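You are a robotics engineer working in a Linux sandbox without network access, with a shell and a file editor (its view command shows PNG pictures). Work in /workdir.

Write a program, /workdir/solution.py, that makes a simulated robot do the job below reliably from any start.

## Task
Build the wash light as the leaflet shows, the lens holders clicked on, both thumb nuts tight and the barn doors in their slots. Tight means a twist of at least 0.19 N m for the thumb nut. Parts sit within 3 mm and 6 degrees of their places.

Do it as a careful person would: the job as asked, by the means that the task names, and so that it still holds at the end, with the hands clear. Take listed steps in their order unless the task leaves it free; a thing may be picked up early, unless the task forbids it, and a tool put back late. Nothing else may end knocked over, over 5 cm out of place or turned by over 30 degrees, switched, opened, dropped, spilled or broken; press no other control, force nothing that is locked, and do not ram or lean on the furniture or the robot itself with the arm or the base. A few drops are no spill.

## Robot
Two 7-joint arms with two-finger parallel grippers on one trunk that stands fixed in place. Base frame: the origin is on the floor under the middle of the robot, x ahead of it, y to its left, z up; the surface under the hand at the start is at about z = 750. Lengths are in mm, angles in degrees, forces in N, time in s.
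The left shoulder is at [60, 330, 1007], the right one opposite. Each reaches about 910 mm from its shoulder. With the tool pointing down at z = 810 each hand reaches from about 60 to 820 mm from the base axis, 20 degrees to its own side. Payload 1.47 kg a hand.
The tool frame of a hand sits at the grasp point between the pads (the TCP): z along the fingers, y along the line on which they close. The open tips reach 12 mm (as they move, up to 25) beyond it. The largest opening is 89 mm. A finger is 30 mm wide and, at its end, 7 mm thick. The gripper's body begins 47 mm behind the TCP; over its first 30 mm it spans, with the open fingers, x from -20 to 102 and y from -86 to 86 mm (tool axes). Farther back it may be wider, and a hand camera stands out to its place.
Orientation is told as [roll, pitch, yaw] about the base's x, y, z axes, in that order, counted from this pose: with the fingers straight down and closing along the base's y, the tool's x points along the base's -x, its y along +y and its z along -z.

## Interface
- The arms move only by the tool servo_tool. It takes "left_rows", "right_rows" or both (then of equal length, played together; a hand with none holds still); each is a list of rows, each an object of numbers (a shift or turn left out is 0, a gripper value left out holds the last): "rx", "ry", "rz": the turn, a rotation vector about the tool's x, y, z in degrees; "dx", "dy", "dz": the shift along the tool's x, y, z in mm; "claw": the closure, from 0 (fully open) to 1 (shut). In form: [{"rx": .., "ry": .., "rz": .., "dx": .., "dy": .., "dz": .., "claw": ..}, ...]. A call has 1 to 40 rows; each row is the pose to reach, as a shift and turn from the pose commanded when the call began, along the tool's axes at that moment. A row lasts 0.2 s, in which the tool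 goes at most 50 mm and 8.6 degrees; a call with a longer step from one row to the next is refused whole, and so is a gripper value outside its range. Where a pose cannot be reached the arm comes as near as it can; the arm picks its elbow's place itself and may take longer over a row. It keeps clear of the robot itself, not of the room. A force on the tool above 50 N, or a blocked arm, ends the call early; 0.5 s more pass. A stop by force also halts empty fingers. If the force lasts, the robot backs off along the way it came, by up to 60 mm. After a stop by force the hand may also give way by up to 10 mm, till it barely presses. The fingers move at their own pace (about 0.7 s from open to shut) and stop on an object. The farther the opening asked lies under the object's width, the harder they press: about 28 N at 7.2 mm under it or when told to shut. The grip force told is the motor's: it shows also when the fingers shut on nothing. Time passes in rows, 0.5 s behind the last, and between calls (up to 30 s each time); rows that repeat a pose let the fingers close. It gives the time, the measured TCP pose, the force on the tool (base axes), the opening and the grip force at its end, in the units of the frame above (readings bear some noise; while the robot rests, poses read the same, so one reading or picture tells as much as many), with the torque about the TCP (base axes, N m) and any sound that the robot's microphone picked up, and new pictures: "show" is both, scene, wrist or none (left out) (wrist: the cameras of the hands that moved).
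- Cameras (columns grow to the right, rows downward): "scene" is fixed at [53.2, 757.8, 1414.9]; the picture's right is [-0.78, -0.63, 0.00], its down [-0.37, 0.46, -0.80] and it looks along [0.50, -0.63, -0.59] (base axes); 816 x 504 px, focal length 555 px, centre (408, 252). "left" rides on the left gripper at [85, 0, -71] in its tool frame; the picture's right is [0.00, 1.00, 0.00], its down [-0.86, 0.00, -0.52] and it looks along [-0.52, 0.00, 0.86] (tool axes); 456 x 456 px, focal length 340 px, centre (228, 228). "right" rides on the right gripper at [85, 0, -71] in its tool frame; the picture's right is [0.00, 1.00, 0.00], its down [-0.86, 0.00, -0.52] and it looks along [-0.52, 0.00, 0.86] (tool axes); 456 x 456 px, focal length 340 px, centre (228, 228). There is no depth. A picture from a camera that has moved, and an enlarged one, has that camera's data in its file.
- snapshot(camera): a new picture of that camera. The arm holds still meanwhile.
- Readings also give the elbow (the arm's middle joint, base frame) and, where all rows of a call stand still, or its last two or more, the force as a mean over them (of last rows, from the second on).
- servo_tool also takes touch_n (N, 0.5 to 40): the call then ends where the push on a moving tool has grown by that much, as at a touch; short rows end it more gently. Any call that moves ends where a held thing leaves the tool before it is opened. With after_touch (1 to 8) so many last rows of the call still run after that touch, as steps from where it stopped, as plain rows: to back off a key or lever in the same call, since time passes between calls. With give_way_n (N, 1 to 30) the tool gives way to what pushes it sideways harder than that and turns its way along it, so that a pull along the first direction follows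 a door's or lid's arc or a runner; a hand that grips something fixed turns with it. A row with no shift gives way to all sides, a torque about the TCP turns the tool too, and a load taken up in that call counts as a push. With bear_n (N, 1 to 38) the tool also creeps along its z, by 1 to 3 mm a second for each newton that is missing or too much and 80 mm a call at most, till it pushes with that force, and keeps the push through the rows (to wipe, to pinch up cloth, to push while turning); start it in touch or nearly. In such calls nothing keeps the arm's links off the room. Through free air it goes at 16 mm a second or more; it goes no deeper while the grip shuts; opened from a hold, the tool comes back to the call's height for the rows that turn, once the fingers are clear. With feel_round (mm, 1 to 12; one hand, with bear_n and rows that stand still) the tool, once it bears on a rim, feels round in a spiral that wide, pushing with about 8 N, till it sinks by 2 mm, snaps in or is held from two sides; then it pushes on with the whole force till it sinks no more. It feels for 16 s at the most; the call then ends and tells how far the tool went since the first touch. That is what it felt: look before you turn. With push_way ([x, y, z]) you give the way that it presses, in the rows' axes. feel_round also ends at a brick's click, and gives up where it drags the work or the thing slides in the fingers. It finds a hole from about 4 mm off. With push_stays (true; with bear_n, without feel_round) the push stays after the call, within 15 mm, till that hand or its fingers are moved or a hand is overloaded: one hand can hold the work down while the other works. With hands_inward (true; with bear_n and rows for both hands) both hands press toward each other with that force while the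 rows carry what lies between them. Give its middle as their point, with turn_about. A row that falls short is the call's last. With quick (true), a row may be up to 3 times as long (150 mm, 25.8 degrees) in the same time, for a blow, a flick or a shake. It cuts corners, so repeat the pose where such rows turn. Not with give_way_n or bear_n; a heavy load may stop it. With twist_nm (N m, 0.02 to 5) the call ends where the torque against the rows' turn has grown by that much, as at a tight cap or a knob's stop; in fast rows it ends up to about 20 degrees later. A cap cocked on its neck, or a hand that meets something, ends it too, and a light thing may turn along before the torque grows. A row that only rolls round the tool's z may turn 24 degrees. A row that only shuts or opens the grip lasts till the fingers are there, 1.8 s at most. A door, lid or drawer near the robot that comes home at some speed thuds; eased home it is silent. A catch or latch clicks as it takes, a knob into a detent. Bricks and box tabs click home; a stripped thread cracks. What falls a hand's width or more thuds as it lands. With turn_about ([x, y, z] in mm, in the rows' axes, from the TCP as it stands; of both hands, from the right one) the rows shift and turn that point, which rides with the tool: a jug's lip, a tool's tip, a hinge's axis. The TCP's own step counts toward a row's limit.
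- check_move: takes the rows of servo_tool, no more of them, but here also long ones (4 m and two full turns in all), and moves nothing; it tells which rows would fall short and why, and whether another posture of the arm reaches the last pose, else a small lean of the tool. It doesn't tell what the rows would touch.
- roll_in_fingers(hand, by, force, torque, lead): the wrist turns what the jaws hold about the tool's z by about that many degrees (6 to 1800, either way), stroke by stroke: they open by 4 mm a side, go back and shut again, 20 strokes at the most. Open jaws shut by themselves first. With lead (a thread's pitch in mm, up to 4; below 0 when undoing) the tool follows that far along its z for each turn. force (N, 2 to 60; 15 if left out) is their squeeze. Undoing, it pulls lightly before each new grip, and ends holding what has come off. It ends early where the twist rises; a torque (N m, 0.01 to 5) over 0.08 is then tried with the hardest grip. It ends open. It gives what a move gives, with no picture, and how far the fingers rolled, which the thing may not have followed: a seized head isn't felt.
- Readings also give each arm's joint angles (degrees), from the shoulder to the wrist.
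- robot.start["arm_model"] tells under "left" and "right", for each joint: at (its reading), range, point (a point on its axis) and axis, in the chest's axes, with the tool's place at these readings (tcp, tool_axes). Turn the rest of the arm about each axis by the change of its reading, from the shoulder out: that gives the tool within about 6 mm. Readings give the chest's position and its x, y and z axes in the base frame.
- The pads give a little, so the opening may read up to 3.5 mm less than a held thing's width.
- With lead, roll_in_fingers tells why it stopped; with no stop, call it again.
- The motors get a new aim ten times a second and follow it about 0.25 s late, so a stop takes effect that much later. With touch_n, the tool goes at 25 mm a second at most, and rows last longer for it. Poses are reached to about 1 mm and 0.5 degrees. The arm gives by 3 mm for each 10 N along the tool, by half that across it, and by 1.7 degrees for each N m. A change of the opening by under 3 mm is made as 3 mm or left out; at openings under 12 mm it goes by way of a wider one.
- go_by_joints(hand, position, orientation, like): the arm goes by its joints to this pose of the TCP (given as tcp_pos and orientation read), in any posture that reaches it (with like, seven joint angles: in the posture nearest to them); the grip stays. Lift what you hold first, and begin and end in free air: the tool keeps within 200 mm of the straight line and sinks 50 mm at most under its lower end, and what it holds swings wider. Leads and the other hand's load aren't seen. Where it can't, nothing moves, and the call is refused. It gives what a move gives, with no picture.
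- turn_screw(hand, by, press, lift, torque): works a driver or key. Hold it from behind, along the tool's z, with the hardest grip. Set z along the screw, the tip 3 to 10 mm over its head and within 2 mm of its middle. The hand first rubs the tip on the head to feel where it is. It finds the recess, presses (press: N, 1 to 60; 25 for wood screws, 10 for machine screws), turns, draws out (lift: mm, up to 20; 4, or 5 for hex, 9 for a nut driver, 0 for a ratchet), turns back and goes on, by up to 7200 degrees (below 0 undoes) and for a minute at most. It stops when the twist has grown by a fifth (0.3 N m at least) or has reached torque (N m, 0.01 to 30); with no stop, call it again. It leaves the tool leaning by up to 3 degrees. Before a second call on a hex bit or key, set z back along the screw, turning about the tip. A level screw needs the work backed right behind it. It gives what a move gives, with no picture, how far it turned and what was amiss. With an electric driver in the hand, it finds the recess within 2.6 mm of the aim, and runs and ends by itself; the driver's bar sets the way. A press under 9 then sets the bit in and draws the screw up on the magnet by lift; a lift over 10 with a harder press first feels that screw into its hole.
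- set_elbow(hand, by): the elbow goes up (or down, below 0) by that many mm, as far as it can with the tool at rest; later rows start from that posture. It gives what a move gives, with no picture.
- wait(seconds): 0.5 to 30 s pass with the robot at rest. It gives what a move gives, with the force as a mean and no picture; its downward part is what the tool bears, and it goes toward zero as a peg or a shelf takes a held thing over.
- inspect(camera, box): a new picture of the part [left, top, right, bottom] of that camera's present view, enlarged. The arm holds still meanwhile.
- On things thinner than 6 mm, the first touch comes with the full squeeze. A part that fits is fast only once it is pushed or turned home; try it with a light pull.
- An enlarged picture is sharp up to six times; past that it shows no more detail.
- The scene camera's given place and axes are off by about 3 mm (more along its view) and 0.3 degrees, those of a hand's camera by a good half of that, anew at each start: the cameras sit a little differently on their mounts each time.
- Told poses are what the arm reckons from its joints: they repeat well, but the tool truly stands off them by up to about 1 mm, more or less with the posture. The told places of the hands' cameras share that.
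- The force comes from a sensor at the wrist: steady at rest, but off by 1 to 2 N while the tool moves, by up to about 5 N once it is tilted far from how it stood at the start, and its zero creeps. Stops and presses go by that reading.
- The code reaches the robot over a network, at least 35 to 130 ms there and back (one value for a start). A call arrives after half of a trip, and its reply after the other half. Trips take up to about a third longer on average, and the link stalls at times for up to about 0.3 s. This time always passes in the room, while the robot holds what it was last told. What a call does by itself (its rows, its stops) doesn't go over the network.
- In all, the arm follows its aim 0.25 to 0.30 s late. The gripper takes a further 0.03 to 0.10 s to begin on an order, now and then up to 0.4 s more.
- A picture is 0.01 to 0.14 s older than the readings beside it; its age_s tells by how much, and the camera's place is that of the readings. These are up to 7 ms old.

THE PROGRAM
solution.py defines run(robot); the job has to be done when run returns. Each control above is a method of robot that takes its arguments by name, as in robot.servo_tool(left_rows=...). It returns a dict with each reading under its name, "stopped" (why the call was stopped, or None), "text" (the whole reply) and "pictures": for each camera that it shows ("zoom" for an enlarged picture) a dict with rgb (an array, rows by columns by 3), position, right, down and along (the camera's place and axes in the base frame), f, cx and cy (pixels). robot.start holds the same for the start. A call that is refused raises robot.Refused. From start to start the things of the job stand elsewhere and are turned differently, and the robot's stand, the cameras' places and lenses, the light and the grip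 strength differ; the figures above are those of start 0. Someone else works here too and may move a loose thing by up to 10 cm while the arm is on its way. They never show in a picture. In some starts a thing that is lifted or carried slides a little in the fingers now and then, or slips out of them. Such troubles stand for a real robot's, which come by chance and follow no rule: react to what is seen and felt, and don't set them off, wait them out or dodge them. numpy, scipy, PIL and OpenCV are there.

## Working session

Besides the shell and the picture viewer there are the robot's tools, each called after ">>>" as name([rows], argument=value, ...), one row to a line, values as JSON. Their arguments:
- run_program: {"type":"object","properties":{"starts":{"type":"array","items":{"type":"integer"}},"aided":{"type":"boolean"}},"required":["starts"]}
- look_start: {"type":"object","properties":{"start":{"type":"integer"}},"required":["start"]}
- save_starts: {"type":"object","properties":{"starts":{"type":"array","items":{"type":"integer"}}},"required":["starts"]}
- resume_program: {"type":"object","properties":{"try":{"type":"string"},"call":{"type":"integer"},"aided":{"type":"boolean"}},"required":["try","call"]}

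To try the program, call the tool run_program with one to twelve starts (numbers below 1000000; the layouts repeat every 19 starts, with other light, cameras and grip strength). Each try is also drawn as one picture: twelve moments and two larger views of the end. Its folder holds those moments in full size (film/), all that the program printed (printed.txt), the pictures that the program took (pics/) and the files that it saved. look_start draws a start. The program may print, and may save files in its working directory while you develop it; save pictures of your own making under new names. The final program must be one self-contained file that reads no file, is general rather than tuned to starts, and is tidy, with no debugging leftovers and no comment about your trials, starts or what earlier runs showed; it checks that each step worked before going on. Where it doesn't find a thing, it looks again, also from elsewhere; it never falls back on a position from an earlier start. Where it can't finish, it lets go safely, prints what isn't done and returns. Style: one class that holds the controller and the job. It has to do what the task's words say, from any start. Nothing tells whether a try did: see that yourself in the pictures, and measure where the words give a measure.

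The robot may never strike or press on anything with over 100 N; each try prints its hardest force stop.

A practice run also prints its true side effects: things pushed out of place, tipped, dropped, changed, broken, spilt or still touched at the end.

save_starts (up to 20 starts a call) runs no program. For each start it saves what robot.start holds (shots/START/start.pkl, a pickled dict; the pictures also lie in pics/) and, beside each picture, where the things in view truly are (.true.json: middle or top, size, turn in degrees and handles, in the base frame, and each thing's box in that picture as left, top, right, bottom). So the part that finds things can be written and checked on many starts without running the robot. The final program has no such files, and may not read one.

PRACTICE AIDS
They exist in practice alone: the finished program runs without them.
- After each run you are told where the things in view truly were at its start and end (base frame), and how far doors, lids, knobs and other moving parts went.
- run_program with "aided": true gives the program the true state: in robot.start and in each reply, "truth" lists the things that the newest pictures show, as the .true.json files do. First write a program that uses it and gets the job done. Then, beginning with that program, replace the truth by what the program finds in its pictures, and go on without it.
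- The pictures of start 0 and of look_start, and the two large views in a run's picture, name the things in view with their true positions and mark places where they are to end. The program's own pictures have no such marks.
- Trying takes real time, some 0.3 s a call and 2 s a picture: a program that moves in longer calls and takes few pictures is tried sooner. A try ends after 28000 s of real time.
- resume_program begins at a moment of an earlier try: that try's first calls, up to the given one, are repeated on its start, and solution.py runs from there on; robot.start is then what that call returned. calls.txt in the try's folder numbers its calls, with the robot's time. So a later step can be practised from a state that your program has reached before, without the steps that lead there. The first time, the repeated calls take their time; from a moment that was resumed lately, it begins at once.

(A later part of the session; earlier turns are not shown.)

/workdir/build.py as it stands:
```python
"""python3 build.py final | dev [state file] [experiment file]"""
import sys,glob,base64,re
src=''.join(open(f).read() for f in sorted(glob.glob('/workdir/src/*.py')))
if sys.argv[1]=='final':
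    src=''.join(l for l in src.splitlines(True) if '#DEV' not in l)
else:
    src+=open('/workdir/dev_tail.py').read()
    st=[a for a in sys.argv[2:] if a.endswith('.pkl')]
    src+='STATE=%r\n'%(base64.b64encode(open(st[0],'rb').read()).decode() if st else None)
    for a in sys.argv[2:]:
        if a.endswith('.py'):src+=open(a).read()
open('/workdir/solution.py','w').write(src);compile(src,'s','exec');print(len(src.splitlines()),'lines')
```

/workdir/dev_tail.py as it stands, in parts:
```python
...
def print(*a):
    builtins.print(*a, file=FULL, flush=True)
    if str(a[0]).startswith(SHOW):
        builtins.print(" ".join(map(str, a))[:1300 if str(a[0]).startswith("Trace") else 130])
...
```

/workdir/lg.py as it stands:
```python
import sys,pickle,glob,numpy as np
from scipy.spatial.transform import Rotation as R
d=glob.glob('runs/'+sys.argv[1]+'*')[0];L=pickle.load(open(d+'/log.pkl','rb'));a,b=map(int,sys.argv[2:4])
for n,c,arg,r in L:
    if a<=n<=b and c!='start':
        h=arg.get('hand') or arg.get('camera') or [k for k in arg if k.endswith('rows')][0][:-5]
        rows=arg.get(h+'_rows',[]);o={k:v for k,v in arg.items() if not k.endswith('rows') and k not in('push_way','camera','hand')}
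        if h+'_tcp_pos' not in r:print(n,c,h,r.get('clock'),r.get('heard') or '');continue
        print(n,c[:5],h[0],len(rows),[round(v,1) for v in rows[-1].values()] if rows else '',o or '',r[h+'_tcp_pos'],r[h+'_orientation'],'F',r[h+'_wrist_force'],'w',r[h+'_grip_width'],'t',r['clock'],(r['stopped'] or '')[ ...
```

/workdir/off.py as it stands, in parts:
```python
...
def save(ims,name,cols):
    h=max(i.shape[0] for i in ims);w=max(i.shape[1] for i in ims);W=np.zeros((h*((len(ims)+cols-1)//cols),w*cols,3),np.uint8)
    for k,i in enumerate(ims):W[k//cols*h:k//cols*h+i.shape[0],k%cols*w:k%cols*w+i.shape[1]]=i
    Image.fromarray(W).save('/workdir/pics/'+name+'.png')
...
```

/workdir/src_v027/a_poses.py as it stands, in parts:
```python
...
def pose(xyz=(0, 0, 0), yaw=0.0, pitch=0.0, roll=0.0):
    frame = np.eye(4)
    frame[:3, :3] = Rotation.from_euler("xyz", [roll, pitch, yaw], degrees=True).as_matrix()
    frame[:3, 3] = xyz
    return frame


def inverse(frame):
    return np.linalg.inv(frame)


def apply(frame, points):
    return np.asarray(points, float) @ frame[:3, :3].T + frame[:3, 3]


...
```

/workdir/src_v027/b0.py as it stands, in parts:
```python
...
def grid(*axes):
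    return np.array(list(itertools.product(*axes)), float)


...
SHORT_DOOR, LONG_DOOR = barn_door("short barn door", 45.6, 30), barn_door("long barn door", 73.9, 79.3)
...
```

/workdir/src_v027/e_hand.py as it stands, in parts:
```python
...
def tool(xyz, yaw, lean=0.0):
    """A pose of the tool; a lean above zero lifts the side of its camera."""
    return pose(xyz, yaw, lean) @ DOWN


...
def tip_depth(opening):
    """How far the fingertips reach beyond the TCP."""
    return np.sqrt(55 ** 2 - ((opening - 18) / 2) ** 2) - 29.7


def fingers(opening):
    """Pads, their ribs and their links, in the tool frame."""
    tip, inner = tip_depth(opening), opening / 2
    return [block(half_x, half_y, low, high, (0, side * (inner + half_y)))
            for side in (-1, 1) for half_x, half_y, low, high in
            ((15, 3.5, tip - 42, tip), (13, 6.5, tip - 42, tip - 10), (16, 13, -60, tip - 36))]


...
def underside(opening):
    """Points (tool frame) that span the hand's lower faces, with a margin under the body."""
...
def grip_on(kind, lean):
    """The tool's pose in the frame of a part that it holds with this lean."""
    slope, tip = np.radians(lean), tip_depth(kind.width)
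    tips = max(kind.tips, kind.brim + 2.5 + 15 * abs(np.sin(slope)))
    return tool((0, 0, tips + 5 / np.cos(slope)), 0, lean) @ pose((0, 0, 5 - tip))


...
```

```bash
cd /workdir && python3 lg.py 028_start111 300 390 | cut -c1-230
```

```text
300 servo r 20 [-193.2, -99.1, 18.1, 0.5, 0.3, -97.2]  [623.0, -178.3, 839.0] [0.1, 0.4, -167.8] F [-0.5, -0.2, -0.8] w 1.9 t 940.9  
301 servo r 13 [-94.8, -157.8, -93.9, 0.4, 0.1, -74.6]  [495.8, -44.6, 931.2] [0.4, 0.4, -93.4] F [-0.3, 0.3, -0.8] w 1.9 t 944.1  
302 servo r 1 [0.5, 0.5, -0.8, 0.2, -0.1, -0.2] {'touch_n': 10} [496.7, -43.6, 932.7] [0.4, 0.3, -93.4] F [-0.2, 0.2, -0.6] w 1.9 t 945.0  
303 servo r 1 [0.0] {'show': 'wrist'} [496.7, -43.8, 932.6] [0.4, 0.3, -93.4] F [-0.1, 0.2, -0.6] w 1.9 t 945.8  
304 servo r 3 [-0.3, -0.5, 10.5, 0.2, 0.0, -0.3]  [496.6, -44.8, 921.9] [-0.2, 0.4, -92.9] F [-0.3, 0.3, -0.9] w 1.9 t 947.1  
305 servo r 1 [0.8, -0.4, 0.8, -0.4, -0.1, 0.2]  [495.7, -43.6, 921.5] [0.4, 0.3, -92.9] F [-0.3, 0.0, -0.7] w 1.9 t 948.0  
306 servo r 11 [-0.5, 0.4, 16.4, 0.2, -0.0, 0.2] {'touch_n': 4} [496.1, -44.1, 907.0] [0.3, 0.3, -93.4] F [0.0, 0.3, 0.2] w 1.9 t 951.1 stopped in row 11 (right hand): the force on the tool change 
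307 servo r 1 [0.9]  [496.0, -44.2, 906.9] [0.3, 0.3, -93.4] F [-0.1, 0.2, -0.3] w 6.1 t 952.5  
308 servo r 5 [0.2, 0.2, -45.0, -0.0, -0.0, 0.0]  [496.8, -43.6, 952.3] [0.4, 0.3, -93.4] F [-0.3, 0.1, -0.2] w 6.1 t 954.1  
309 servo r 16 [-0.4, 24.7, -21.2, 0.1, -0.5, 89.5, 0.0]  [520.6, -45.4, 973.5] [0.2, -0.3, 177.2] F [-0.2, 0.1, -0.3] w 88.9 t 958.6  
310 servo r 1 [0.0] {'show': 'wrist'} [520.7, -45.4, 973.4] [0.2, -0.4, 177.2] F [-0.4, -0.1, -0.1] w 88.9 t 959.5  
311 servo r 18 [-42.5, 343.5, 77.2, 0.5, 0.2, 82.1, 0.8]  [462.0, -387.0, 897.3] [-0.1, -0.2, 95.2] F [-0.4, 0.1, -0.1] w 16.3 t 964.8  
312 servo r 1 [0.0] {'show': 'wrist'} [462.1, -386.9, 897.2] [-0.1, -0.1, 95.2] F [-0.2, 0.0, -0.1] w 16.3 t 965.6  
313 servo r 14 [0.2, 2.5, 64.5, -0.1, 0.1, 0.0] {'touch_n': 6} [459.3, -387.3, 832.2] [0.0, -0.2, 95.2] F [-0.2, 0.0, -0.2] w 16.3 t 969.1  
314 servo r 1 [0.0] {'show': 'wrist'} [459.5, -387.3, 832.6] [-0.1, -0.1, 95.2] F [-0.5, 0.2, -0.2] w 16.3 t 970.0  
315 servo r 1 [1.0]  [459.7, -387.3, 832.6] [-0.2, -0.1, 95.2] F [0.5, 0.2, -0.6] w 1.9 t 971.1  
316 servo r 5 [-0.0, -0.1, -25.0, -0.0, 0.0, -0.0]  [459.3, -387.3, 858.0] [-0.1, -0.1, 95.2] F [-0.5, -0.1, -0.8] w 1.9 t 972.7  
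317 servo r 21 [-261.4, 1.3, -134.8, -0.1, -0.2, -81.9]  [434.1, -126.0, 992.1] [0.0, -0.4, 177.0] F [-0.1, 0.2, -1.0] w 1.9 t 977.7  
318 servo r 12 [0.5, 1.3, 59.8, 0.2, 0.3, -0.1] {'touch_n': 10} [436.1, -126.9, 936.9] [-0.2, 0.4, 176.9] F [-0.1, -0.3, 6.1] w 1.9 t 980.8  
319 servo r 1 [-2.0, 0.6, 4.6, 0.0, -0.5, -0.2]  [435.7, -127.4, 934.2] [-0.5, 0.5, 177.4] F [0.2, -0.4, 9.7] w 1.9 t 981.6  
320 servo r 1 [0.0] {'show': 'wrist'} [435.8, -127.6, 934.0] [-0.5, 0.5, 177.4] F [1.8, 0.1, 7.3] w 1.9 t 982.5  
321 servo r 3 [-0.9, -0.0, 11.2, -0.3, -0.6, 0.1]  [438.0, -126.4, 931.5] [-0.3, 0.7, 177.3] F [1.6, -1.3, 20.6] w 1.9 t 983.9  
322 servo r 1 [-3.0, 1.2, 9.7, -0.1, -0.8, 0.0]  [435.9, -126.8, 923.2] [-0.4, -0.1, 177.2] F [2.0, -0.7, 23.3] w 1.9 t 984.7  
323 servo r 12 [-0.8, 0.8, 17.4, -0.2, -0.0, -0.1] {'touch_n': 4} [432.3, -127.1, 907.5] [-0.3, -0.8, 177.3] F [-0.1, -0.1, -1.9] w 1.9 t 987.6 stopped in row 12 (right hand): the force on the tool change 
324 servo r 1 [0.9]  [432.6, -127.1, 908.7] [-0.3, -0.8, 177.3] F [-0.2, 0.0, -0.4] w 6.1 t 989.0  
325 servo r 5 [-0.6, -0.2, -45.0, 0.0, 0.0, 0.0]  [433.0, -127.4, 953.3] [-0.3, -0.8, 177.3] F [0.1, 0.1, -0.3] w 6.1 t 990.7  
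326 servo r 15 [8.2, 23.9, -21.1, 0.3, 0.9, 75.1, 0.0]  [440.4, -151.5, 974.7] [-0.3, -0.2, 102.2] F [-0.5, 0.2, -0.4] w 88.9 t 995.0  
327 servo r 1 [0.0] {'show': 'wrist'} [440.4, -151.6, 974.6] [-0.3, -0.2, 102.2] F [-0.4, 0.2, -0.2] w 88.9 t 995.8  
328 servo r 9 [34.6, 36.7, -33.8, -0.2, 0.3, 31.7, 0.0]  [411.0, -192.9, 1008.1] [0.0, 0.4, 70.7] F [-0.2, 0.2, -0.3] w 88.9 t 998.5  
329 servo r 1 [0.0] {'show': 'wrist'} [411.1, -192.8, 1008.1] [0.0, 0.4, 70.7] F [-0.1, 0.1, -0.5] w 88.9 t 999.3  
330 servo r 14 [-45.6, -66.6, -0.3, 0.2, -0.3, -69.8, 0.0]  [489.4, -172.6, 1007.8] [0.1, -0.3, 140.5] F [-0.1, 0.1, -0.5] w 88.9 t 1002.8  
331 servo r 1 [0.0] {'show': 'wrist'} [489.3, -172.7, 1007.9] [0.1, -0.3, 140.4] F [-0.3, 0.1, -0.3] w 88.9 t 1003.6  
332 servo r 14 [-47.0, -66.2, -0.1, -0.1, 0.3, -70.1, 0.0]  [495.8, -91.3, 1008.6] [0.1, 0.1, -149.4] F [-0.1, 0.0, 0.0] w 88.9 t 1007.1  
333 servo r 1 [0.0] {'show': 'wrist'} [495.7, -91.4, 1008.6] [0.1, 0.1, -149.5] F [-0.2, 0.0, -0.2] w 88.9 t 1008.0  
334 servo r 14 [-46.6, -65.6, 0.3, 0.1, -0.0, -70.0, 0.0]  [422.5, -58.5, 1008.1] [0.2, -0.2, -79.6] F [-0.2, 0.3, -0.4] w 88.9 t 1011.5  
335 servo r 1 [0.0] {'show': 'wrist'} [422.5, -58.6, 1008.0] [0.2, -0.2, -79.6] F [-0.3, 0.4, -0.3] w 88.9 t 1012.3  
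336 servo r 14 [-46.1, -65.9, -0.2, 0.1, 0.3, -70.1, 0.0]  [365.6, -116.1, 1007.8] [0.4, 0.0, -9.4] F [-0.1, 0.3, -0.2] w 88.9 t 1015.8  
337 servo r 1 [0.0] {'show': 'wrist'} [365.7, -116.0, 1007.7] [0.4, 0.0, -9.4] F [-0.2, 0.3, -0.2] w 88.9 t 1016.6  
338 servo r 20 [-124.4, -53.2, 64.3, 11.6, -9.3, 134.0, 0.8]  [479.8, -188.4, 943.2] [2.9, -11.0, -144.2] F [-0.2, 0.1, -0.3] w 18.2 t 1027.9  
339 servo r 10 [17.6, 62.9, 49.4, 12.7, -7.9, 58.1, 0.8]  [524.8, -236.1, 893.8] [4.6, -15.9, 155.6] F [-0.2, 0.1, -0.2] w 18.2 t 1030.6  
340 servo r 1 [0.0] {'show': 'wrist'} [524.8, -236.0, 893.9] [4.6, -15.9, 155.6] F [-0.2, 0.2, -0.2] w 18.2 t 1031.4  
341 servo r 14 [-0.7, -1.1, 64.6, 0.3, 0.2, -0.4] {'touch_n': 6} [506.3, -232.4, 832.0] [4.0, -15.6, 155.8] F [-0.1, 0.2, -0.4] w 18.2 t 1035.0  
342 servo r 1 [1.0]  [506.7, -233.0, 832.2] [4.2, -15.5, 156.0] F [-0.4, -1.1, -0.1] w 1.9 t 1036.0  
343 servo r 5 [-6.7, 1.8, -24.0, 0.0, 0.0, 0.0]  [506.6, -232.0, 857.5] [4.0, -15.6, 156.0] F [-0.2, 0.3, -0.5] w 1.9 t 1037.7  
344 servo r 16 [-184.3, -25.3, -187.0, 0.7, 16.2, -23.3]  [405.6, -146.7, 1085.2] [-0.1, 0.1, -179.9] F [-0.1, 0.2, -0.5] w 1.9 t 1041.5  
345 servo r 1 [-0.2, -1.7, 0.2, -0.1, -0.1, 0.1] {'touch_n': 10} [405.0, -144.3, 1085.4] [-0.1, 0.1, -179.8] F [-0.3, 0.3, -0.4] w 1.9 t 1042.4  
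346 servo r 7 [0.7, -89.3, 0.6, 44.6, -15.2, -6.0]  [406.9, -54.6, 1083.8] [-46.1, -11.4, -168.7] F [0.6, 1.1, -1.6] w 1.9 t 1044.5  
347 servo l 1 [0.0]  [290.6, 560.8, 1041.7] [0.0, 0.3, 109.9] F [0.3, -1.1, -0.7] w 88.9 t 1045.7  
348 servo l 20 [334.9, -14.5, -45.9, 0.4, -0.1, -131.0]  [418.3, 250.5, 1088.4] [-0.1, 0.3, -118.9] F [0.2, -1.0, -1.0] w 88.5 t 1050.4  
349 servo l 6 [-79.3, 22.9, -12.1, -0.0, -0.3, -28.9]  [399.3, 170.4, 1100.9] [0.0, -0.4, -90.3] F [0.4, -1.0, -0.4] w 88.9 t 1052.3  
350 servo l 5 [-90.4, 1.2, 1.5, -0.1, -19.6, -0.3]  [400.1, 80.3, 1100.4] [0.2, -19.8, -90.1] F [0.7, -1.1, -0.4] w 88.9 t 1053.9  
351 servo l 1 [0.0] {'show': 'wrist'} [400.1, 80.3, 1100.4] [0.2, -19.8, -90.1] F [0.5, -1.2, -0.5] w 88.9 t 1054.8  
352 servo l 5 [84.7, -0.1, -30.5, 0.2, 19.8, -0.0]  [399.5, 170.3, 1100.5] [-0.1, -0.4, -90.0] F [0.2, -0.9, -0.4] w 88.9 t 1056.4  
353 servo r 7 [-17.3, 63.8, -61.1, -44.5, 15.3, 6.3]  [406.6, -145.2, 1084.2] [0.0, 0.2, 179.6] F [-0.6, 0.0, -0.7] w 1.9 t 1058.6  
354 servo l 20 [338.4, -56.6, 47.8, 0.4, 0.3, 130.9]  [342.9, 508.6, 1051.7] [-0.1, -0.1, 139.0] F [0.2, -1.1, -0.7] w 88.9 t 1063.3  
355 servo l 6 [-73.6, -4.1, 11.8, -0.1, 0.1, 29.0]  [289.5, 559.5, 1040.6] [0.3, -0.3, 110.2] F [0.3, -1.2, -0.3] w 88.9 t 1065.3  
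356 servo r 8 [32.6, -17.1, 92.6, 0.2, -15.8, 2.3]  [438.4, -128.5, 991.9] [0.0, -16.1, 177.2] F [-0.3, 0.3, -0.7] w 1.9 t 1067.6  
357 servo r 13 [17.6, -0.8, 57.8, -0.0, 0.5, -0.1] {'touch_n': 10} [438.6, -127.5, 982.8] [0.0, -16.1, 177.2] F [-0.4, 0.2, -0.4] w 1.9 t 1069.2 stopped in row 5 (right hand): the force on the tool changed 
358 servo r 21 [-20.4, -85.8, -53.7, 8.4, 14.6, 59.5]  [437.5, -42.7, 1040.3] [-0.4, 0.3, 117.6] F [-0.5, 0.5, -0.6] w 1.9 t 1074.1  
359 servo r 1 [-0.7, -1.0, 0.3, -0.4, -0.3, 0.3] {'touch_n': 10} [437.8, -41.2, 1040.2] [0.0, 0.0, 117.1] F [-0.6, 0.1, -0.7] w 1.9 t 1074.9  
360 servo r 1 [0.0] {'show': 'wrist'} [437.8, -41.2, 1040.3] [0.0, 0.0, 117.1] F [-0.7, 0.4, -0.7] w 1.9 t 1075.8  
361 servo r 20 [10.4, 66.0, 103.8, -0.0, -0.0, -111.2]  [384.4, -79.8, 936.3] [0.0, 0.0, -131.5] F [-0.5, 0.2, -0.5] w 1.9 t 1080.5  
362 servo r 15 [64.2, 14.9, -103.7, 0.0, 0.0, -88.8]  [437.8, -42.5, 1040.3] [0.0, 0.2, -43.0] F [-0.1, -0.3, -0.2] w 1.9 t 1084.2  
363 servo r 1 [0.4, 0.8, 0.3, 0.0, -0.2, -0.3] {'touch_n': 10} [438.1, -41.4, 1040.0] [0.0, 0.0, -42.3] F [-0.5, 0.5, -0.5] w 1.9 t 1085.1  
364 servo r 1 [0.0] {'show': 'wrist'} [438.1, -41.5, 1040.0] [0.0, 0.0, -42.3] F [-0.3, 0.4, -0.6] w 1.9 t 1086.0  
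365 servo r 33 [-44.3, -97.4, -43.4, 0.0, 0.0, 137.7]  [405.1, -143.4, 1083.6] [0.0, 0.0, 179.8] F [-0.6, 0.4, -0.5] w 1.9 t 1093.5  
366 servo r 1 [0.2, -0.0, 0.2, 0.0, 0.0, -0.2] {'touch_n': 10} [405.1, -143.0, 1083.6] [0.0, 0.1, 179.9] F [-0.7, 0.5, -0.5] w 1.9 t 1094.3  
367 servo r 7 [0.0, -89.6, 0.2, 44.7, -14.9, -6.2]  [404.9, -53.0, 1082.5] [-46.1, -10.8, -168.6] F [0.2, 0.8, -1.1] w 1.9 t 1096.4  
368 servo l 1 [0.0]  [289.7, 559.5, 1040.6] [0.3, -0.3, 110.2] F [0.3, -0.9, -0.4] w 88.9 t 1097.2  
369 servo l 20 [333.5, -13.5, -50.4, -0.3, 0.5, -130.7]  [417.7, 250.8, 1089.4] [0.0, 0.2, -119.0] F [0.6, -0.9, -0.3] w 88.9 t 1101.9  
370 servo l 6 [-79.2, 23.7, -10.9, 0.1, -0.2, -29.0]  [400.3, 170.3, 1100.0] [0.1, -0.4, -90.0] F [0.4, -1.0, -0.2] w 88.9 t 1103.7  
371 servo l 5 [-90.3, -0.3, 0.6, 0.1, -19.6, -0.0]  [400.2, 79.7, 1100.4] [-0.2, -19.8, -89.9] F [0.6, -1.1, -0.2] w 88.9 t 1105.4  
372 servo l 1 [0.0] {'show': 'wrist'} [399.7, 80.2, 1099.9] [-0.1, -19.8, -89.9] F [0.5, -1.1, -0.5] w 88.9 t 1106.2  
373 servo l 5 [84.7, 0.1, -30.5, -0.1, 19.8, 0.0]  [400.0, 170.8, 1100.2] [0.2, -0.1, -90.0] F [0.5, -0.9, -0.5] w 88.5 t 1108.0  
374 servo r 7 [-17.3, 63.7, -61.2, -44.7, 14.4, 6.0]  [405.4, -143.9, 1083.0] [0.1, -0.3, -179.6] F [0.0, 0.5, -0.7] w 1.9 t 1110.3  
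375 servo l 20 [338.1, -57.3, 49.1, 0.1, -0.3, 130.9]  [342.6, 507.6, 1050.4] [0.1, -0.1, 139.1] F [0.6, -1.0, -0.4] w 88.9 t 1115.0  
376 servo l 6 [-74.0, -5.2, 10.5, 0.1, 0.1, 29.1]  [290.3, 560.5, 1040.0] [0.0, 0.0, 110.0] F [0.4, -0.9, -0.4] w 88.9 t 1116.9  
377 servo r 13 [46.2, -187.8, 73.6, 0.3, -10.0, 3.4]  [449.0, 44.5, 1009.4] [0.1, -10.3, 177.3] F [-0.2, 0.2, -0.1] w 1.9 t 1120.4  
378 servo r 13 [11.8, 0.1, 60.1, 0.2, -0.0, 0.3] {'touch_n': 10} [450.2, 44.3, 947.5] [0.2, -10.4, 176.7] F [-0.4, 0.2, -0.3] w 1.9 t 1123.6  
379 servo r 1 [0.0] {'show': 'wrist'} [450.2, 44.2, 947.2] [0.2, -10.4, 176.7] F [-0.4, 0.3, -0.6] w 1.9 t 1124.5  
380 servo r 3 [1.1, -0.5, 8.3, 0.1, 0.1, -0.6]  [449.9, 44.7, 939.0] [-0.4, -10.3, 177.4] F [-0.4, 0.1, -0.6] w 1.9 t 1125.8  
381 servo r 12 [3.0, 0.1, 16.9, -0.4, -0.0, 0.1] {'touch_n': 4} [449.8, 44.9, 923.1] [0.1, -10.4, 177.2] F [-0.7, 0.1, 2.3] w 1.9 t 1128.9  
382 servo r 1 [0.9]  [449.6, 44.7, 922.0] [0.2, -10.4, 177.2] F [-0.6, 0.4, -0.3] w 6.1 t 1130.3  
383 servo r 7 [-8.1, 0.2, -44.3, -0.0, -0.0, -0.0]  [449.9, 44.7, 967.3] [0.1, -10.3, 177.2] F [-0.2, 0.2, -0.1] w 6.1 t 1132.3  
384 servo r 17 [-7.8, -25.0, -6.2, -8.0, 8.2, -89.8, 0.0]  [444.3, 70.3, 974.2] [0.0, -0.1, -92.8] F [-0.3, 0.6, 0.1] w 88.9 t 1137.0  
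385 servo r 1 [0.0] {'show': 'wrist'} [444.4, 70.3, 974.2] [0.0, -0.1, -92.8] F [-0.5, 0.4, -0.1] w 88.9 t 1137.9  
386 servo r 23 [-450.5, 77.5, 77.3, -0.0, 0.1, -8.0, 0.8]  [499.9, -384.0, 897.9] [0.0, 0.0, -85.1] F [-0.6, 0.4, -0.3] w 16.7 t 1144.0  
387 servo r 1 [0.0] {'show': 'wrist'} [500.1, -383.9, 898.0] [0.0, 0.0, -85.1] F [-0.5, 0.4, -0.1] w 16.7 t 1144.9  
388 servo r 7 [0.0, 0.0, -45.0, 0.0, 0.0, 0.0]  [500.4, -383.8, 943.3] [0.0, 0.0, -85.1] F [-0.2, 0.5, -0.4] w 16.7 t 1147.1  
389 servo r 7 [0.3, 19.4, -96.7, 0.0, 0.0, 1.3, 0.0]  [519.3, -381.7, 1039.5] [0.2, -0.1, -86.1] F [-0.4, 0.3, -0.2] w 88.5 t 1149.8  
390 servo r 1 [0.0] {'show': 'wrist'} [519.3, -381.7, 1039.4] [0.2, -0.1, -86.1] F [-0.5, 0.4, 0.1] w 88.5 t 1150.6  
```

```bash
cd /workdir && cat runs/027_start103/printed.txt; grep -n "" runs/027_start103/calls.txt | sed -n '330,470p' | cut -c1-150; cat dev_tail.py
```

```text
Trying again: it slipped out of the fingers.
Trying again: it slipped out of the fingers.
Trying again: the long barn door is not to be seen.
Trying again: it is not where it was.
Trying again: it slipped out of the fingers.
Trying again: the other hand did not get it.
Trying again: the other hand did not get it.
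Trying again: the other hand did not get it.
The wash light is built.
330:330 1083.1 s servo_tool
331:331 1084.4 s servo_tool
332:332 1087.2 s servo_tool
333:333 1088.6 s servo_tool
334:334 1090.4 s servo_tool
335:335 1094.8 s servo_tool
336:336 1095.6 s servo_tool
337:337 1099.4 s servo_tool
338:338 1100.2 s servo_tool
339:339 1103.7 s servo_tool
340:340 1104.5 s servo_tool
341:341 1105.6 s servo_tool
342:342 1107.2 s servo_tool
343:343 1109.7 s servo_tool
344:344 1113.3 s servo_tool
345:345 1114.1 s servo_tool
346:346 1117.6 s servo_tool
347:347 1118.4 s servo_tool
348:348 1121.8 s servo_tool
349:349 1122.6 s servo_tool
350:350 1126.1 s servo_tool
351:351 1126.9 s servo_tool
352:352 1130.3 s servo_tool
353:353 1131.1 s servo_tool
354:354 1151.9 s servo_tool
355:355 1154.7 s servo_tool
356:356 1157.2 s go_by_joints
357:357 1162.2 s servo_tool
358:358 1163.0 s servo_tool
359:359 1166.6 s servo_tool
360:360 1167.4 s servo_tool
361:361 1172.1 s servo_tool
362:362 1173.7 s servo_tool
363:363 1174.5 s servo_tool
364:364 1181.6 s servo_tool
365:365 1182.4 s servo_tool
366:366 1186.0 s servo_tool
367:367 1186.8 s servo_tool
368:368 1190.3 s servo_tool
369:369 1195.1 s servo_tool
370:370 1195.9 s servo_tool
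371:371 1196.7 s servo_tool
372:372 1200.4 s servo_tool
373:373 1201.2 s servo_tool
374:374 1205.9 s servo_tool
375:375 1207.5 s servo_tool
376:376 1208.3 s servo_tool
377:377 1212.5 s servo_tool
378:378 1213.4 s servo_tool
379:379 1217.0 s servo_tool
380:380 1217.8 s servo_tool
381:381 1243.1 s servo_tool
382:382 1244.0 s servo_tool
383:383 1247.4 s servo_tool
384:384 1248.2 s servo_tool
385:385 1251.6 s servo_tool
386:386 1252.5 s servo_tool
387:387 1255.9 s servo_tool
388:388 1256.7 s servo_tool
389:389 1260.2 s servo_tool
390:390 1261.0 s servo_tool
391:391 1294.0 s servo_tool
392:392 1294.8 s servo_tool
393:393 1298.2 s servo_tool
394:394 1299.0 s servo_tool
395:395 1302.5 s servo_tool
396:396 1303.3 s servo_tool
397:397 1306.7 s servo_tool
398:398 1307.5 s servo_tool
399:399 1311.0 s servo_tool
400:400 1311.8 s servo_tool
401:401 1331.2 s servo_tool
402:402 1332.1 s servo_tool
403:403 1335.5 s servo_tool
404:404 1336.3 s servo_tool
405:405 1339.8 s servo_tool
406:406 1340.6 s servo_tool
407:407 1344.0 s servo_tool
408:408 1344.8 s servo_tool
409:409 1348.3 s servo_tool
410:410 1349.1 s servo_tool
411:411 1371.7 s servo_tool
412:412 1374.8 s servo_tool
413:413 1376.8 s go_by_joints
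414:414 1381.4 s servo_tool
415:415 1382.2 s servo_tool
416:416 1385.9 s servo_tool
417:417 1386.7 s servo_tool
418:418 1391.6 s servo_tool
419:419 1393.2 s servo_tool
420:420 1394.0 s servo_tool
421:421 1401.0 s servo_tool
422:422 1401.8 s servo_tool
423:423 1405.5 s servo_tool
424:424 1406.3 s servo_tool
425:425 1409.7 s servo_tool
426:426 1414.4 s servo_tool
427:427 1415.2 s servo_tool
428:428 1418.8 s servo_tool
429:429 1419.7 s servo_tool
430:430 1424.3 s servo_tool
431:431 1425.9 s servo_tool
432:432 1426.7 s servo_tool
433:433 1433.8 s servo_tool
434:434 1434.6 s servo_tool
435:435 1438.3 s servo_tool
436:436 1439.1 s servo_tool
437:437 1470.7 s servo_tool
438:438 1471.5 s servo_tool
439:439 1474.9 s servo_tool
440:440 1475.8 s servo_tool
441:441 1479.2 s servo_tool
442:442 1480.0 s servo_tool
443:443 1483.5 s servo_tool
444:444 1484.3 s servo_tool
445:445 1487.7 s servo_tool
446:446 1488.5 s servo_tool
447:447 1511.0 s servo_tool
448:448 1511.8 s servo_tool
449:449 1515.5 s servo_tool
450:450 1516.3 s servo_tool
451:451 1517.3 s servo_tool
452:452 1518.9 s servo_tool
453:453 1524.0 s servo_tool
454:454 1527.2 s servo_tool
455:455 1528.0 s servo_tool
456:456 1529.3 s servo_tool
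457:457 1530.1 s servo_tool
458:458 1533.3 s servo_tool
459:459 1534.7 s servo_tool
460:460 1536.7 s servo_tool
461:461 1541.2 s servo_tool
462:462 1542.0 s servo_tool
463:463 1547.0 s servo_tool
464:464 1549.5 s servo_tool
465:465 1550.3 s servo_tool
466:466 1552.4 s servo_tool
467:467 1556.0 s servo_tool
468:468 1556.8 s servo_tool
469:469 1560.3 s servo_tool
470:470 1561.1 s servo_tool


import pickle, base64, time, traceback
np.set_printoptions(precision=2, suppress=True, linewidth=200)
KINDS = {k.name: k for k in (HOUSING, COVER, RACK, HOLDER, LENS, SPACER, NUT, SHORT_DOOR, LONG_DOOR)}
_call = WashLight.call
def call(self, control, **a):
    self.n = getattr(self, "n", 0) + 1
    r = _call(self, control, **a)
    if (r.get("stopped") or r.get("heard")) and control != "roll_in_fingers" and "bear_n" not in a and ("touch_n" not in a or r.get("heard") or "force on the tool changed" not in r["stopped"]):
        print("   [%d] %s stopped=%s heard=%s" % (self.n, control, r.get("stopped"), r.get("heard")))
    LOG.append((self.n, control, a, slim(r)))
    if r.get("truth") and r.get("pictures") and self.held is not None and self.held.kind is not NUT:
        h = self.held; f = self.tcp(h.hand) @ h.frame
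        c = apply(f, (0, 0, max(p.high for p in h.kind.solid) / 2))
        t = min(r["truth"], key=lambda t: np.linalg.norm(c - t["centre"]))
        off = self.tcp(h.hand)[:3, :3].T @ (t["centre"] - c)
        if np.linalg.norm(off) > 2 or abs(t["tilt"] - slant(f)) > 2:
            print("  TRUE held", t["name"], off.round(1), "tilt", t["tilt"], round(slant(f)))
    return r
LOG = []
def slim(r):
    r = dict(r)
    r["truth"] = [{k: t[k] for k in ("name", "centre", "yaw", "tilt")} for t in r.get("truth") or []] if r.get("pictures") else []
    r["pictures"] = {c: {k: v for k, v in p.items() if k != "rgb"} for c, p in (r.get("pictures") or {}).items()}
    return r
WashLight.call = call
def log(self, hand, tag, reply=None):
    o = self.readings
    extra = ""
    if reply:
        extra = " ".join(l for l in reply["text"].split("\n") if not (l.split(":")[0].split("_", 1)[-1] in ("tcp_pos", "orientation", "wrist_force", "ft_torque", "grip_width", "grip_force", "joint angles", "elbow", "mean force") or l.startswith(("clock", "chest", "left joints allow", "right joints allow", "stops so far"))))
    print("  [%d]" % self.n, tag, o[hand + "_tcp_pos"], "F", o[hand + "_wrist_force"], "w", o[hand + "_grip_width"], "j", np.round(o[hand + "_joint angles"]).astype(int), extra.replace("the commanded pose is now the measured one", "").replace("tool went since the first touch", "")[:200])
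WashLight.log = log
def mark(self, name=None):
    if self.top is None:
        return
    state = dict(mounts=self.mounts, housing=self.housing, rack=self.rack, parked=self.parked, floor=self.floor,
                 loose=[(t.kind.name, t.frame, t.base and t.base.name, t.fallen) for t in self.loose], slack=self.slack, built=[(k.name, f) for k, f in self.built], steps=[[(k.name, f) for k, f in st] for st in self.steps], n=getattr(self, "n", 0),
                 strayed=[(t.kind.name, t.frame) for t in self.strayed], top=self.top, ground=self.ground.astype(np.int16))
    import zlib
    open("state_%s.pkl" % (name or "%02d%s" % (len(self.built), "s" * len(self.slack))), "wb").write(zlib.compress(pickle.dumps(state)))
    print("mark", len(self.built), "call", state["n"], "t", self.readings["clock"])
WashLight.mark = mark
_back_off = WashLight.back_off
def back_off(self):
    _back_off(self)
    if self.held is None:
        self.mark("b%d" % self.n)
WashLight.back_off = back_off
def restore(w, blob):
    import zlib
    s = pickle.loads(zlib.decompress(base64.b64decode(blob)))
    w.mounts, w.housing, w.rack, w.parked, w.floor, w.top, w.n = s["mounts"], s["housing"], s["rack"], s["parked"], s["floor"], s["top"], s["n"]
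    w.ground = s["ground"].astype(np.float32)
    w.loose = [thing_of(KINDS[n], f, KINDS.get(b), *x) for n, f, b, *x in s["loose"]]
    w.slack = s["slack"]
    w.strayed = [thing_of(KINDS[n], f) for n, f in s.get("strayed", [])]
    w.built = [(KINDS[n], f) for n, f in s["built"]]
    w.steps = [[(KINDS[n], f) for n, f in st] for st in s["steps"]]
def run(robot):
    if STATE and not robot.start.get("pictures", {}).get("left") or STATE and not robot.start["pictures"].get("right"):
        robot.start["pictures"] = {h: dict(right=[1, 0, 0], down=[0, 1, 0], along=[0, 0, 1], position=[0, 0, 0]) for h in SIDES}
    w = WashLight(robot)
    LOG.append((0, "start", STATE, slim(robot.start)))
    if STATE:
        restore(w, STATE)
    try:
        EXPERIMENT(w)
    except Exception:
        print(traceback.format_exc()[-1200:])
    w.finish()
    pickle.dump(LOG, open("log.pkl", "wb"))
import builtins
FULL = open("full.txt", "w")
SHOW = ("DROP", "Trying", "take up", "  noted", "Not done", "The wash", "Trace", "  TRUE", "   [", "  shown", "  search")
def print(*a):
    builtins.print(*a, file=FULL, flush=True)
    if str(a[0]).startswith(SHOW):
        builtins.print(" ".join(map(str, a))[:1300 if str(a[0]).startswith("Trace") else 130])
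def EXPERIMENT(w):
    w.build()
import resource
_finish = WashLight.finish
def finish(self):
    _finish(self)
    builtins.print("peak MB", resource.getrusage(resource.RUSAGE_SELF).ru_maxrss // 1024, "limit", resource.getrlimit(resource.RLIMIT_AS))
WashLight.finish = finish
```

```bash
cd /workdir && awk 'NR>470{printf "%s:%.1f%s ", $1, $2-p, ($4=="servo_tool"?"":$4)} {p=$2}' runs/027_start103/calls.txt; ls runs/027_start103/pics | tail -40 | tr '\n' ' '
```

```text
471:3.4 472:0.8 473:3.5 474:0.8 475:3.4 476:0.8 477:22.2 478:4.0 479:0.8 480:3.7 481:1.2 482:1.6 483:8.2 484:2.8 485:1.2 486:4.8 487:1.0 488:1.8 489:7.5 490:0.8 491:4.8 492:0.8 493:3.5 494:0.8 495:3.4 496:0.8 497:3.5 498:0.8 499:3.5 500:0.8 501:10.5 502:0.8 503:3.5 504:1.0 505:1.5 506:1.0 507:1.6 508:4.2 509:0.9 510:1.8 511:1.0 512:4.6 513:2.0 514:3.6 515:1.2 516:1.2 517:1.8 518:2.0 519:1.2 520:1.8 521:1.6 522:0.8 523:1.7 524:1.8 525:4.7 526:1.8 527:1.9go_by_joints 528:6.4 529:4.6 530:0.9 531:3.4 532:0.8 533:3.5 534:0.8 535:3.4 536:0.8 537:3.5 538:0.8 539:11.3 540:2.2 541:1.6go_by_joints 542:7.2 543:0.8 544:3.5 545:1.1 546:1.2 547:1.0 548:1.6 549:4.7 550:4.7 551:2.4 552:0.9 553:1.6 554:1.2 555:4.8 556:1.7 557:3.6 558:0.8 559:1.6 560:5.6 561:0.8 562:1.6 563:0.9 564:2.2 565:1.6 566:3.4 567:0.8 568:1.6 569:5.7 570:0.8 571:1.6 572:0.8 573:2.3 574:1.6 575:3.4 576:0.8 577:1.6 578:5.7 579:4.7 580:4.6 581:2.0 582:0.8 583:1.3 584:1.0 585:3.2 586:1.0 587:2.0 588:3.0 589:0.8 590:3.5 591:0.8 592:3.4 593:0.8 594:3.5 595:0.8 596:3.4 597:0.8 598:11.5 599:4.6 600:0.8 601:3.7 602:1.0 603:1.3 604:1.0 605:1.6 606:4.8 607:4.7 608:1.3 609:0.9 610:1.8 611:0.8 612:4.7 613:1.8 614:3.8 615:1.2 616:1.0 617:1.8 618:1.8 619:1.2 620:1.9 621:1.6 622:0.8 623:1.8 624:1.8 625:4.7 626:1.8 627:2.6go_by_joints 628:7.0 629:3.3 630:0.8 631:1.3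 632:3.1 633:1.3 634:2.1 635:1.0 636:3.1go_by_joints 637:4.4 638:0.8 639:4.7 640:2.0 641:4.7 642:1.6 643:1.7 556_left.json 556_left.png 558_left.json 558_left.png 560_left.json 560_left.png 562_left.json 562_left.png 582_left.json 582_left.png 591_right.json 591_right.png 593_right.json 593_right.png 595_right.json 595_right.png 597_right.json 597_right.png 599_right.json 599_right.png 604_left.json 604_left.png 651_left.json 651_left.png 653_left.json 653_left.png 655_left.json 655_left.png 657_left.json 657_left.png 659_left.json 659_left.png 662_left.json 662_left.png 685_left.json 685_left.png 693_right.json 693_right.png 701_right.json 701_right.png 
```

```bash
cd /workdir && cat > solution.py <<'EOF'
import numpy as np
from PIL import Image
def run(robot):
    for k in ("left_tcp_pos","left_orientation","left_grip_width","right_tcp_pos","right_orientation","right_grip_width"):
        print(k, robot.start[k])
    for h in ("left","right","scene"):
        r = robot.snapshot(camera=h)
        for t in r.get("truth") or []:
            if "long" in t["name"]: print(h, {k: t[k] for k in ("name","centre","yaw","tilt")})
EOF
```

```text
(no output)
```

>>> resume_program(try="027_start103", call=556, aided=true)

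```text
start 103: the program ran to its end; ended at 1802 s after 3 calls; force stops 0; side effects: wl door0 is still touched; picture: runs/029_start103/film.png
truly, at the start (base frame, mm): wash light housing middle [565.0, -62.0, 800.0], turned 90.0 degrees; frosted lens middle [442.0, -364.0, 758.0], turned -148.0 degrees; frosted lens middle [460.0, -206.0, 758.0], turned -101.0 degrees; frosted lens middle [309.0, 110.0, 758.0], turned -156.0 degrees; frosted lens middle [372.0, -121.0, 758.0], turned 176.0 degrees; front cover middle [592.0, 280.0, 774.0], turned 104.0 degrees; cover spacer middle [328.0, -28.0, 765.0], turned -44.0 degrees; cover spacer middle [409.0, -52.0, 765.0], turned -5.0 degrees; long barn door middle [639.0, -291.0, 800.0], turned -89.0 degrees; long barn door middle [599.0, -291.0, 800.0], turned -89.0 degrees; short barn door middle [557.0, -292.0, 800.0], turned -89.0 degrees; short barn door middle [517.0, -293.0, 800.0], turned -89.0 degrees; lens holder middle [269.0, 242.0, 760.0], turned -45.0 degrees; lens holder middle [439.0, 273.0, 760.0], turned -90.0 degrees; lens holder middle [563.0, 98.0, 760.0], turned -70.0 degrees; lens holder middle [425.0, 147.0, 760.0], turned 28.0 degrees
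truly, at the end (base frame, mm): wash light housing middle [564.0, -62.0, 800.0], turned 90.0 degrees; frosted lens middle [547.0, -33.0, 827.0], turned -133.0 degrees; frosted lens middle [604.0, -91.0, 827.0], turned -157.0 degrees; frosted lens middle [547.0, -90.0, 827.0], turned 86.0 degrees; front cover middle [576.0, -62.0, 829.0], turned 90.0 degrees; long barn door middle [401.0, -31.0, 1044.0], turned 0.0 degrees; long barn door middle [634.0, -63.0, 875.0], turned 90.0 degrees; short barn door middle [577.0, 24.0, 875.0], turned 0.0 degrees; short barn door middle [576.0, -148.0, 875.0], turned 0.0 degrees; thumb nut middle [575.0, -122.0, 849.0], turned 170.0 degrees; door holder middle [578.0, -292.0, 763.0], turned -89.0 degrees
left_tcp_pos [400.3, 0.0, 1030.8]
left_orientation [-0.1, -22.6, -89.9]
left_grip_width 40.0
right_tcp_pos [400.5, -65.4, 1132.0]
right_orientation [-22.5, 0.0, 179.9]
right_grip_width 40.0
left {'name': 'long barn door', 'centre': [401.0, -31.0, 1044.0], 'yaw': 0.0, 'tilt': 23}
left {'name': 'long barn door', 'centre': [634.0, -63.0, 875.0], 'yaw': 90.0, 'tilt': 0}
right {'name': 'long barn door', 'centre': [401.0, -31.0, 1044.0], 'yaw': 0.0, 'tilt': 23}
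right {'name': 'long barn door', 'centre': [634.0, -63.0, 875.0], 'yaw': 90.0, 'tilt': 0}
scene {'name': 'long barn door', 'centre': [401.0, -31.0, 1044.0], 'yaw': 0.0, 'tilt': 23}
scene {'name': 'long barn door', 'centre': [634.0, -63.0, 875.0], 'yaw': 90.0, 'tilt': 0}
```

```bash
cd /workdir && ls runs/029_start103/pics runs/029_start103; python3 - <<'EOF'
from PIL import Image
import glob
fs=sorted(glob.glob('/workdir/runs/029_start103/pics/*.png'))[-3:]
ims=[Image.open(f).convert('RGB') for f in fs]
W=sum(i.width for i in ims);o=Image.new('RGB',(W,504));x=0
for i in ims:o.paste(i,(x,0));x+=i.width
o.save('/workdir/pics/a.png');print(fs)
EOF
```

```text
runs/029_start103:
calls.txt
film
film.png
pics
printed.txt
solution.py

runs/029_start103/pics:
619_left.json
619_left.png
620_right.json
620_right.png
621_scene.json
621_scene.png
['/workdir/runs/029_start103/pics/619_left.png', '/workdir/runs/029_start103/pics/620_right.png', '/workdir/runs/029_start103/pics/621_scene.png']
```

View /workdir/pics/a.png

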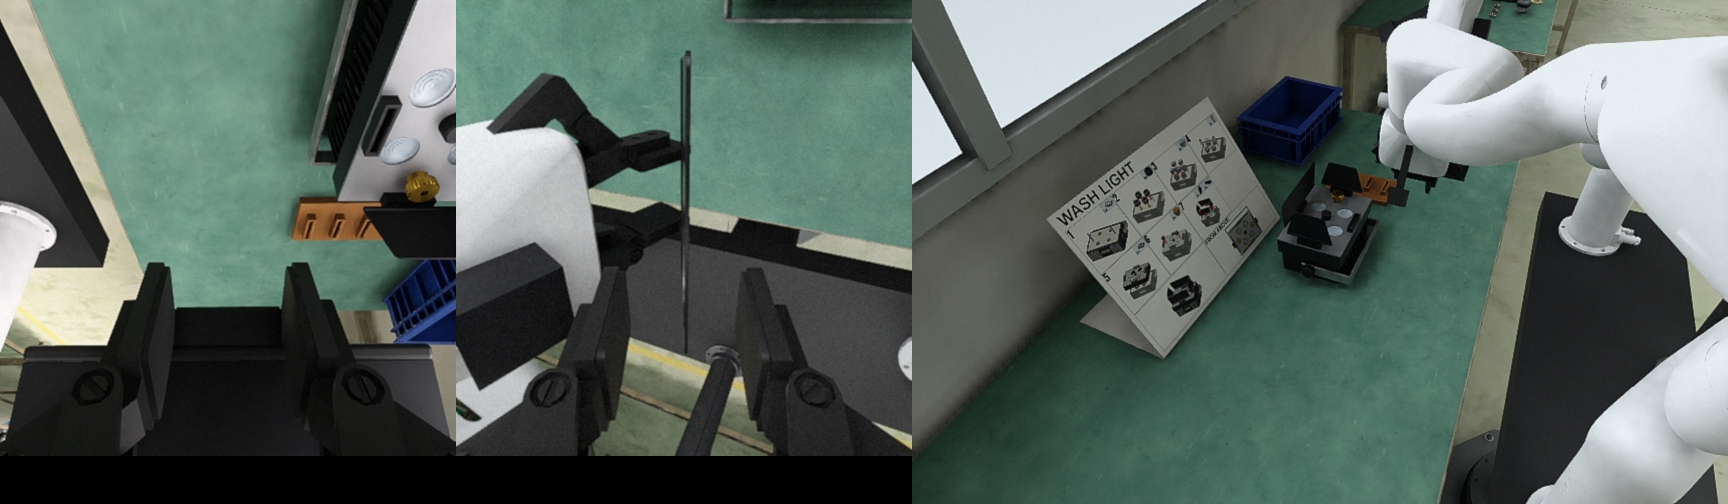

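```bash
cd /workdir && cat > solution.py <<'EOF'
def run(robot):
    r = robot.servo_tool(right_rows=[{"dz": 3.75*(i+1)} for i in range(16)], touch_n=6, show="both")
    print(r["text"][:1500])
    r = robot.snapshot(camera="left")
    r = robot.inspect(camera="scene", box=[420,60,600,240])
EOF
```

```text
(no output)
```

>>> resume_program(try="027_start103", call=556, aided=false)

```text
start 103: the program ran to its end; ended at 1806 s after 3 calls; force stops 0; side effects: wl door0 is still touched; picture: runs/030_start103/film.png
truly, at the start (base frame, mm): wash light housing middle [565.0, -62.0, 800.0], turned 90.0 degrees; frosted lens middle [442.0, -364.0, 758.0], turned -148.0 degrees; frosted lens middle [460.0, -206.0, 758.0], turned -101.0 degrees; frosted lens middle [309.0, 110.0, 758.0], turned -156.0 degrees; frosted lens middle [372.0, -121.0, 758.0], turned 176.0 degrees; front cover middle [592.0, 280.0, 774.0], turned 104.0 degrees; cover spacer middle [328.0, -28.0, 765.0], turned -44.0 degrees; cover spacer middle [409.0, -52.0, 765.0], turned -5.0 degrees; long barn door middle [639.0, -291.0, 800.0], turned -89.0 degrees; long barn door middle [599.0, -291.0, 800.0], turned -89.0 degrees; short barn door middle [557.0, -292.0, 800.0], turned -89.0 degrees; short barn door middle [517.0, -293.0, 800.0], turned -89.0 degrees; lens holder middle [269.0, 242.0, 760.0], turned -45.0 degrees; lens holder middle [439.0, 273.0, 760.0], turned -90.0 degrees; lens holder middle [563.0, 98.0, 760.0], turned -70.0 degrees; lens holder middle [425.0, 147.0, 760.0], turned 28.0 degrees
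truly, at the end (base frame, mm): wash light housing middle [564.0, -62.0, 800.0], turned 90.0 degrees; frosted lens middle [547.0, -33.0, 827.0], turned -133.0 degrees; frosted lens middle [604.0, -91.0, 827.0], turned -157.0 degrees; frosted lens middle [547.0, -90.0, 827.0], turned 86.0 degrees; front cover middle [576.0, -62.0, 829.0], turned 90.0 degrees; long barn door middle [401.0, -29.0, 1042.0], turned 0.0 degrees; long barn door middle [634.0, -63.0, 875.0], turned 90.0 degrees; short barn door middle [577.0, 24.0, 875.0], turned 0.0 degrees; short barn door middle [576.0, -148.0, 875.0], turned 0.0 degrees; thumb nut middle [575.0, -122.0, 849.0], turned 170.0 degrees; door holder middle [578.0, -292.0, 763.0], turned -89.0 degrees
clock: 1805.5
left_tcp_pos: [400.7, 1.5, 1028.9]
left_orientation: [-0.3, -23.2, -89.8]
left_wrist_force: [-0.8, 0.8, -2.0]
left_ft_torque: [-0.18, -0.1, 0.06]
left_grip_width: 40.0
left_grip_force: 26.7
left_joint angles: [32.7, -11.4, 3.5, 124.2, 23.7, 55.5, 114.8]
left_elbow: [53.0, 331.0, 1305.1]
right_tcp_pos: [401.7, -48.7, 1089.3]
right_orientation: [-22.7, 0.0, 179.9]
right_wrist_force: [0.9, -0.4, -0.3]
right_ft_torque: [0.03, 0.16, 0.06]
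right_grip_width: 40.0
right_grip_force: 0.1
right_joint angles: [-34.8, -30.2, 49.6, 116.9, 45.3, 81.5, 5.5]
right_elbow: [-14.0, -229.9, 1277.1]
right joints allow a turn about the tool's z of: [180.0, -190.0]
chest position: [0.1, -0.2, 1007.1]
chest axes: [[1.0, 0.0, 0.0], [0.0, 1.0, 0.0], [0.0, 0.0, 1.0]]
stopped in row 15 (right hand): the force on the tool changed by as much as was asked (hand on the other arm); the commanded pose now lies on the row's line, as far along as the tool got
```

```bash
cd /workdir && python3 - <<'EOF'
from PIL import Image
import glob
fs=sorted(glob.glob('/workdir/runs/030_start103/pics/*.png'))[-4:]
ims=[Image.open(f).convert('RGB') for f in fs]
ims=[i.resize((int(i.width*456/i.height),456)) for i in ims]
W=sum(i.width for i in ims);o=Image.new('RGB',(W,456));x=0
for i in ims:o.paste(i,(x,0));x+=i.width
o.save('/workdir/pics/a.png');print(fs)
EOF
```

```text
['/workdir/runs/030_start103/pics/620_right.png', '/workdir/runs/030_start103/pics/620_scene.png', '/workdir/runs/030_start103/pics/621_left.png', '/workdir/runs/030_start103/pics/622_zoom.png']
```

View /workdir/pics/a.png

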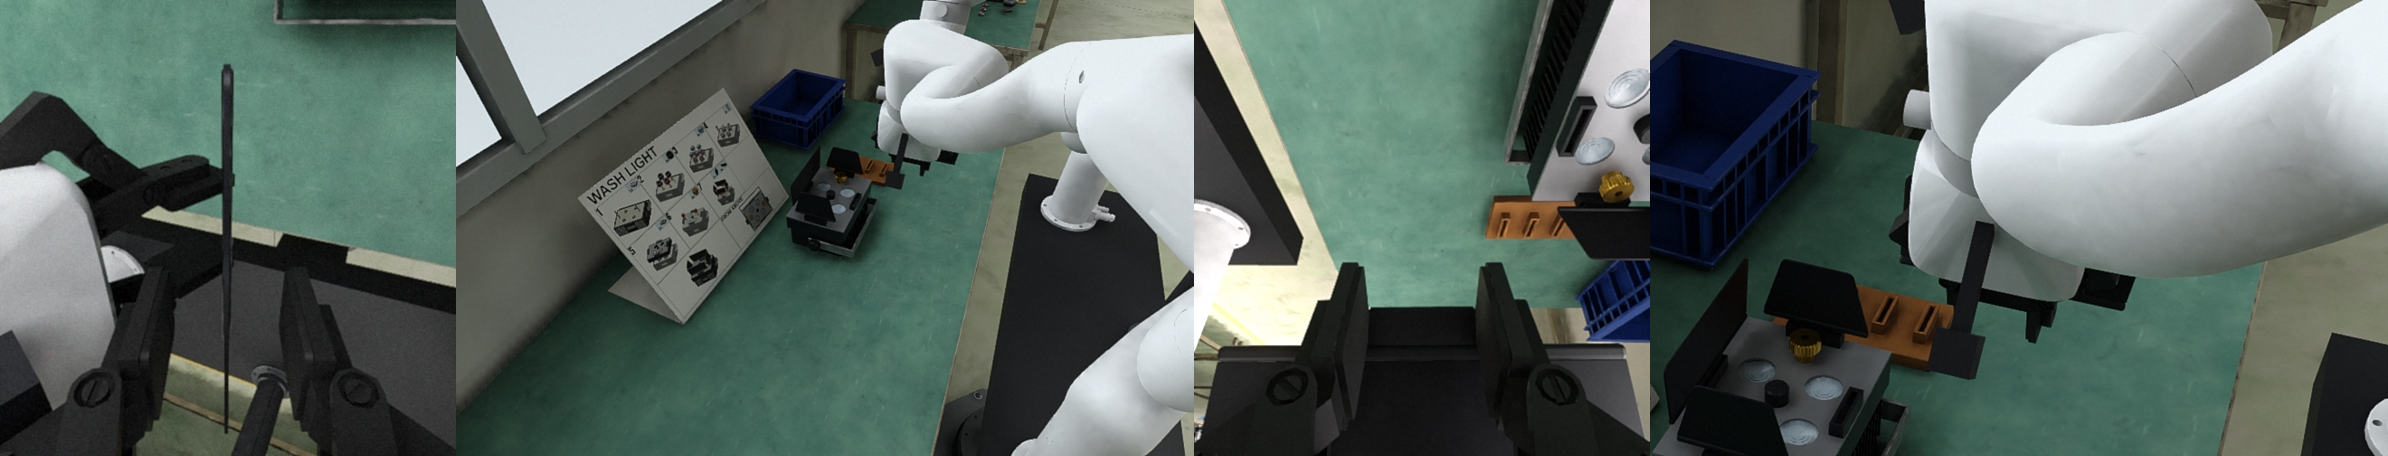

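```bash
cd /workdir && python3 build.py dev && cat > t41.py <<'EOF'
from solution import *
from scipy.spatial import cKDTree
def body(op):
    pts=[underside(op)]
    for z in (-100,-130):
        plan=grid(np.linspace(-55,115,12),np.linspace(-60,60,15));pts.append(np.c_[plan,np.full(len(plan),z)])
    for b in fingers(op):
        for z in np.linspace(b.low,b.high,6):
            pts.append(np.c_[grid(np.linspace(-b.a,b.a,4),np.linspace(-b.b,b.b,3)+b.y),[z]*12])
    return np.vstack(pts)
kind=LONG_DOOR
tip,spin=tip_depth(40),pose(yaw=90)
for side in (-1,1):
  for lean in range(45,136,5):
    out=[]
    for depth in (1.5,10):
      g=spin@tool((0,0,kind.foot+2.5),0,side*lean)@pose((-side*17.5,0,depth-tip))
      A=apply(g,body(40))
      for tl in (0,16,-16,32):
        B=apply(grip_on(kind,tl),body(40))
        out.append(cKDTree(A).query(B)[0].min())
    print(side,lean,'door top toward tool x:',(inverse(g)[0,2]).round(2),np.round(out))
EOF
python3 t41.py
```

```text
2051 lines
```

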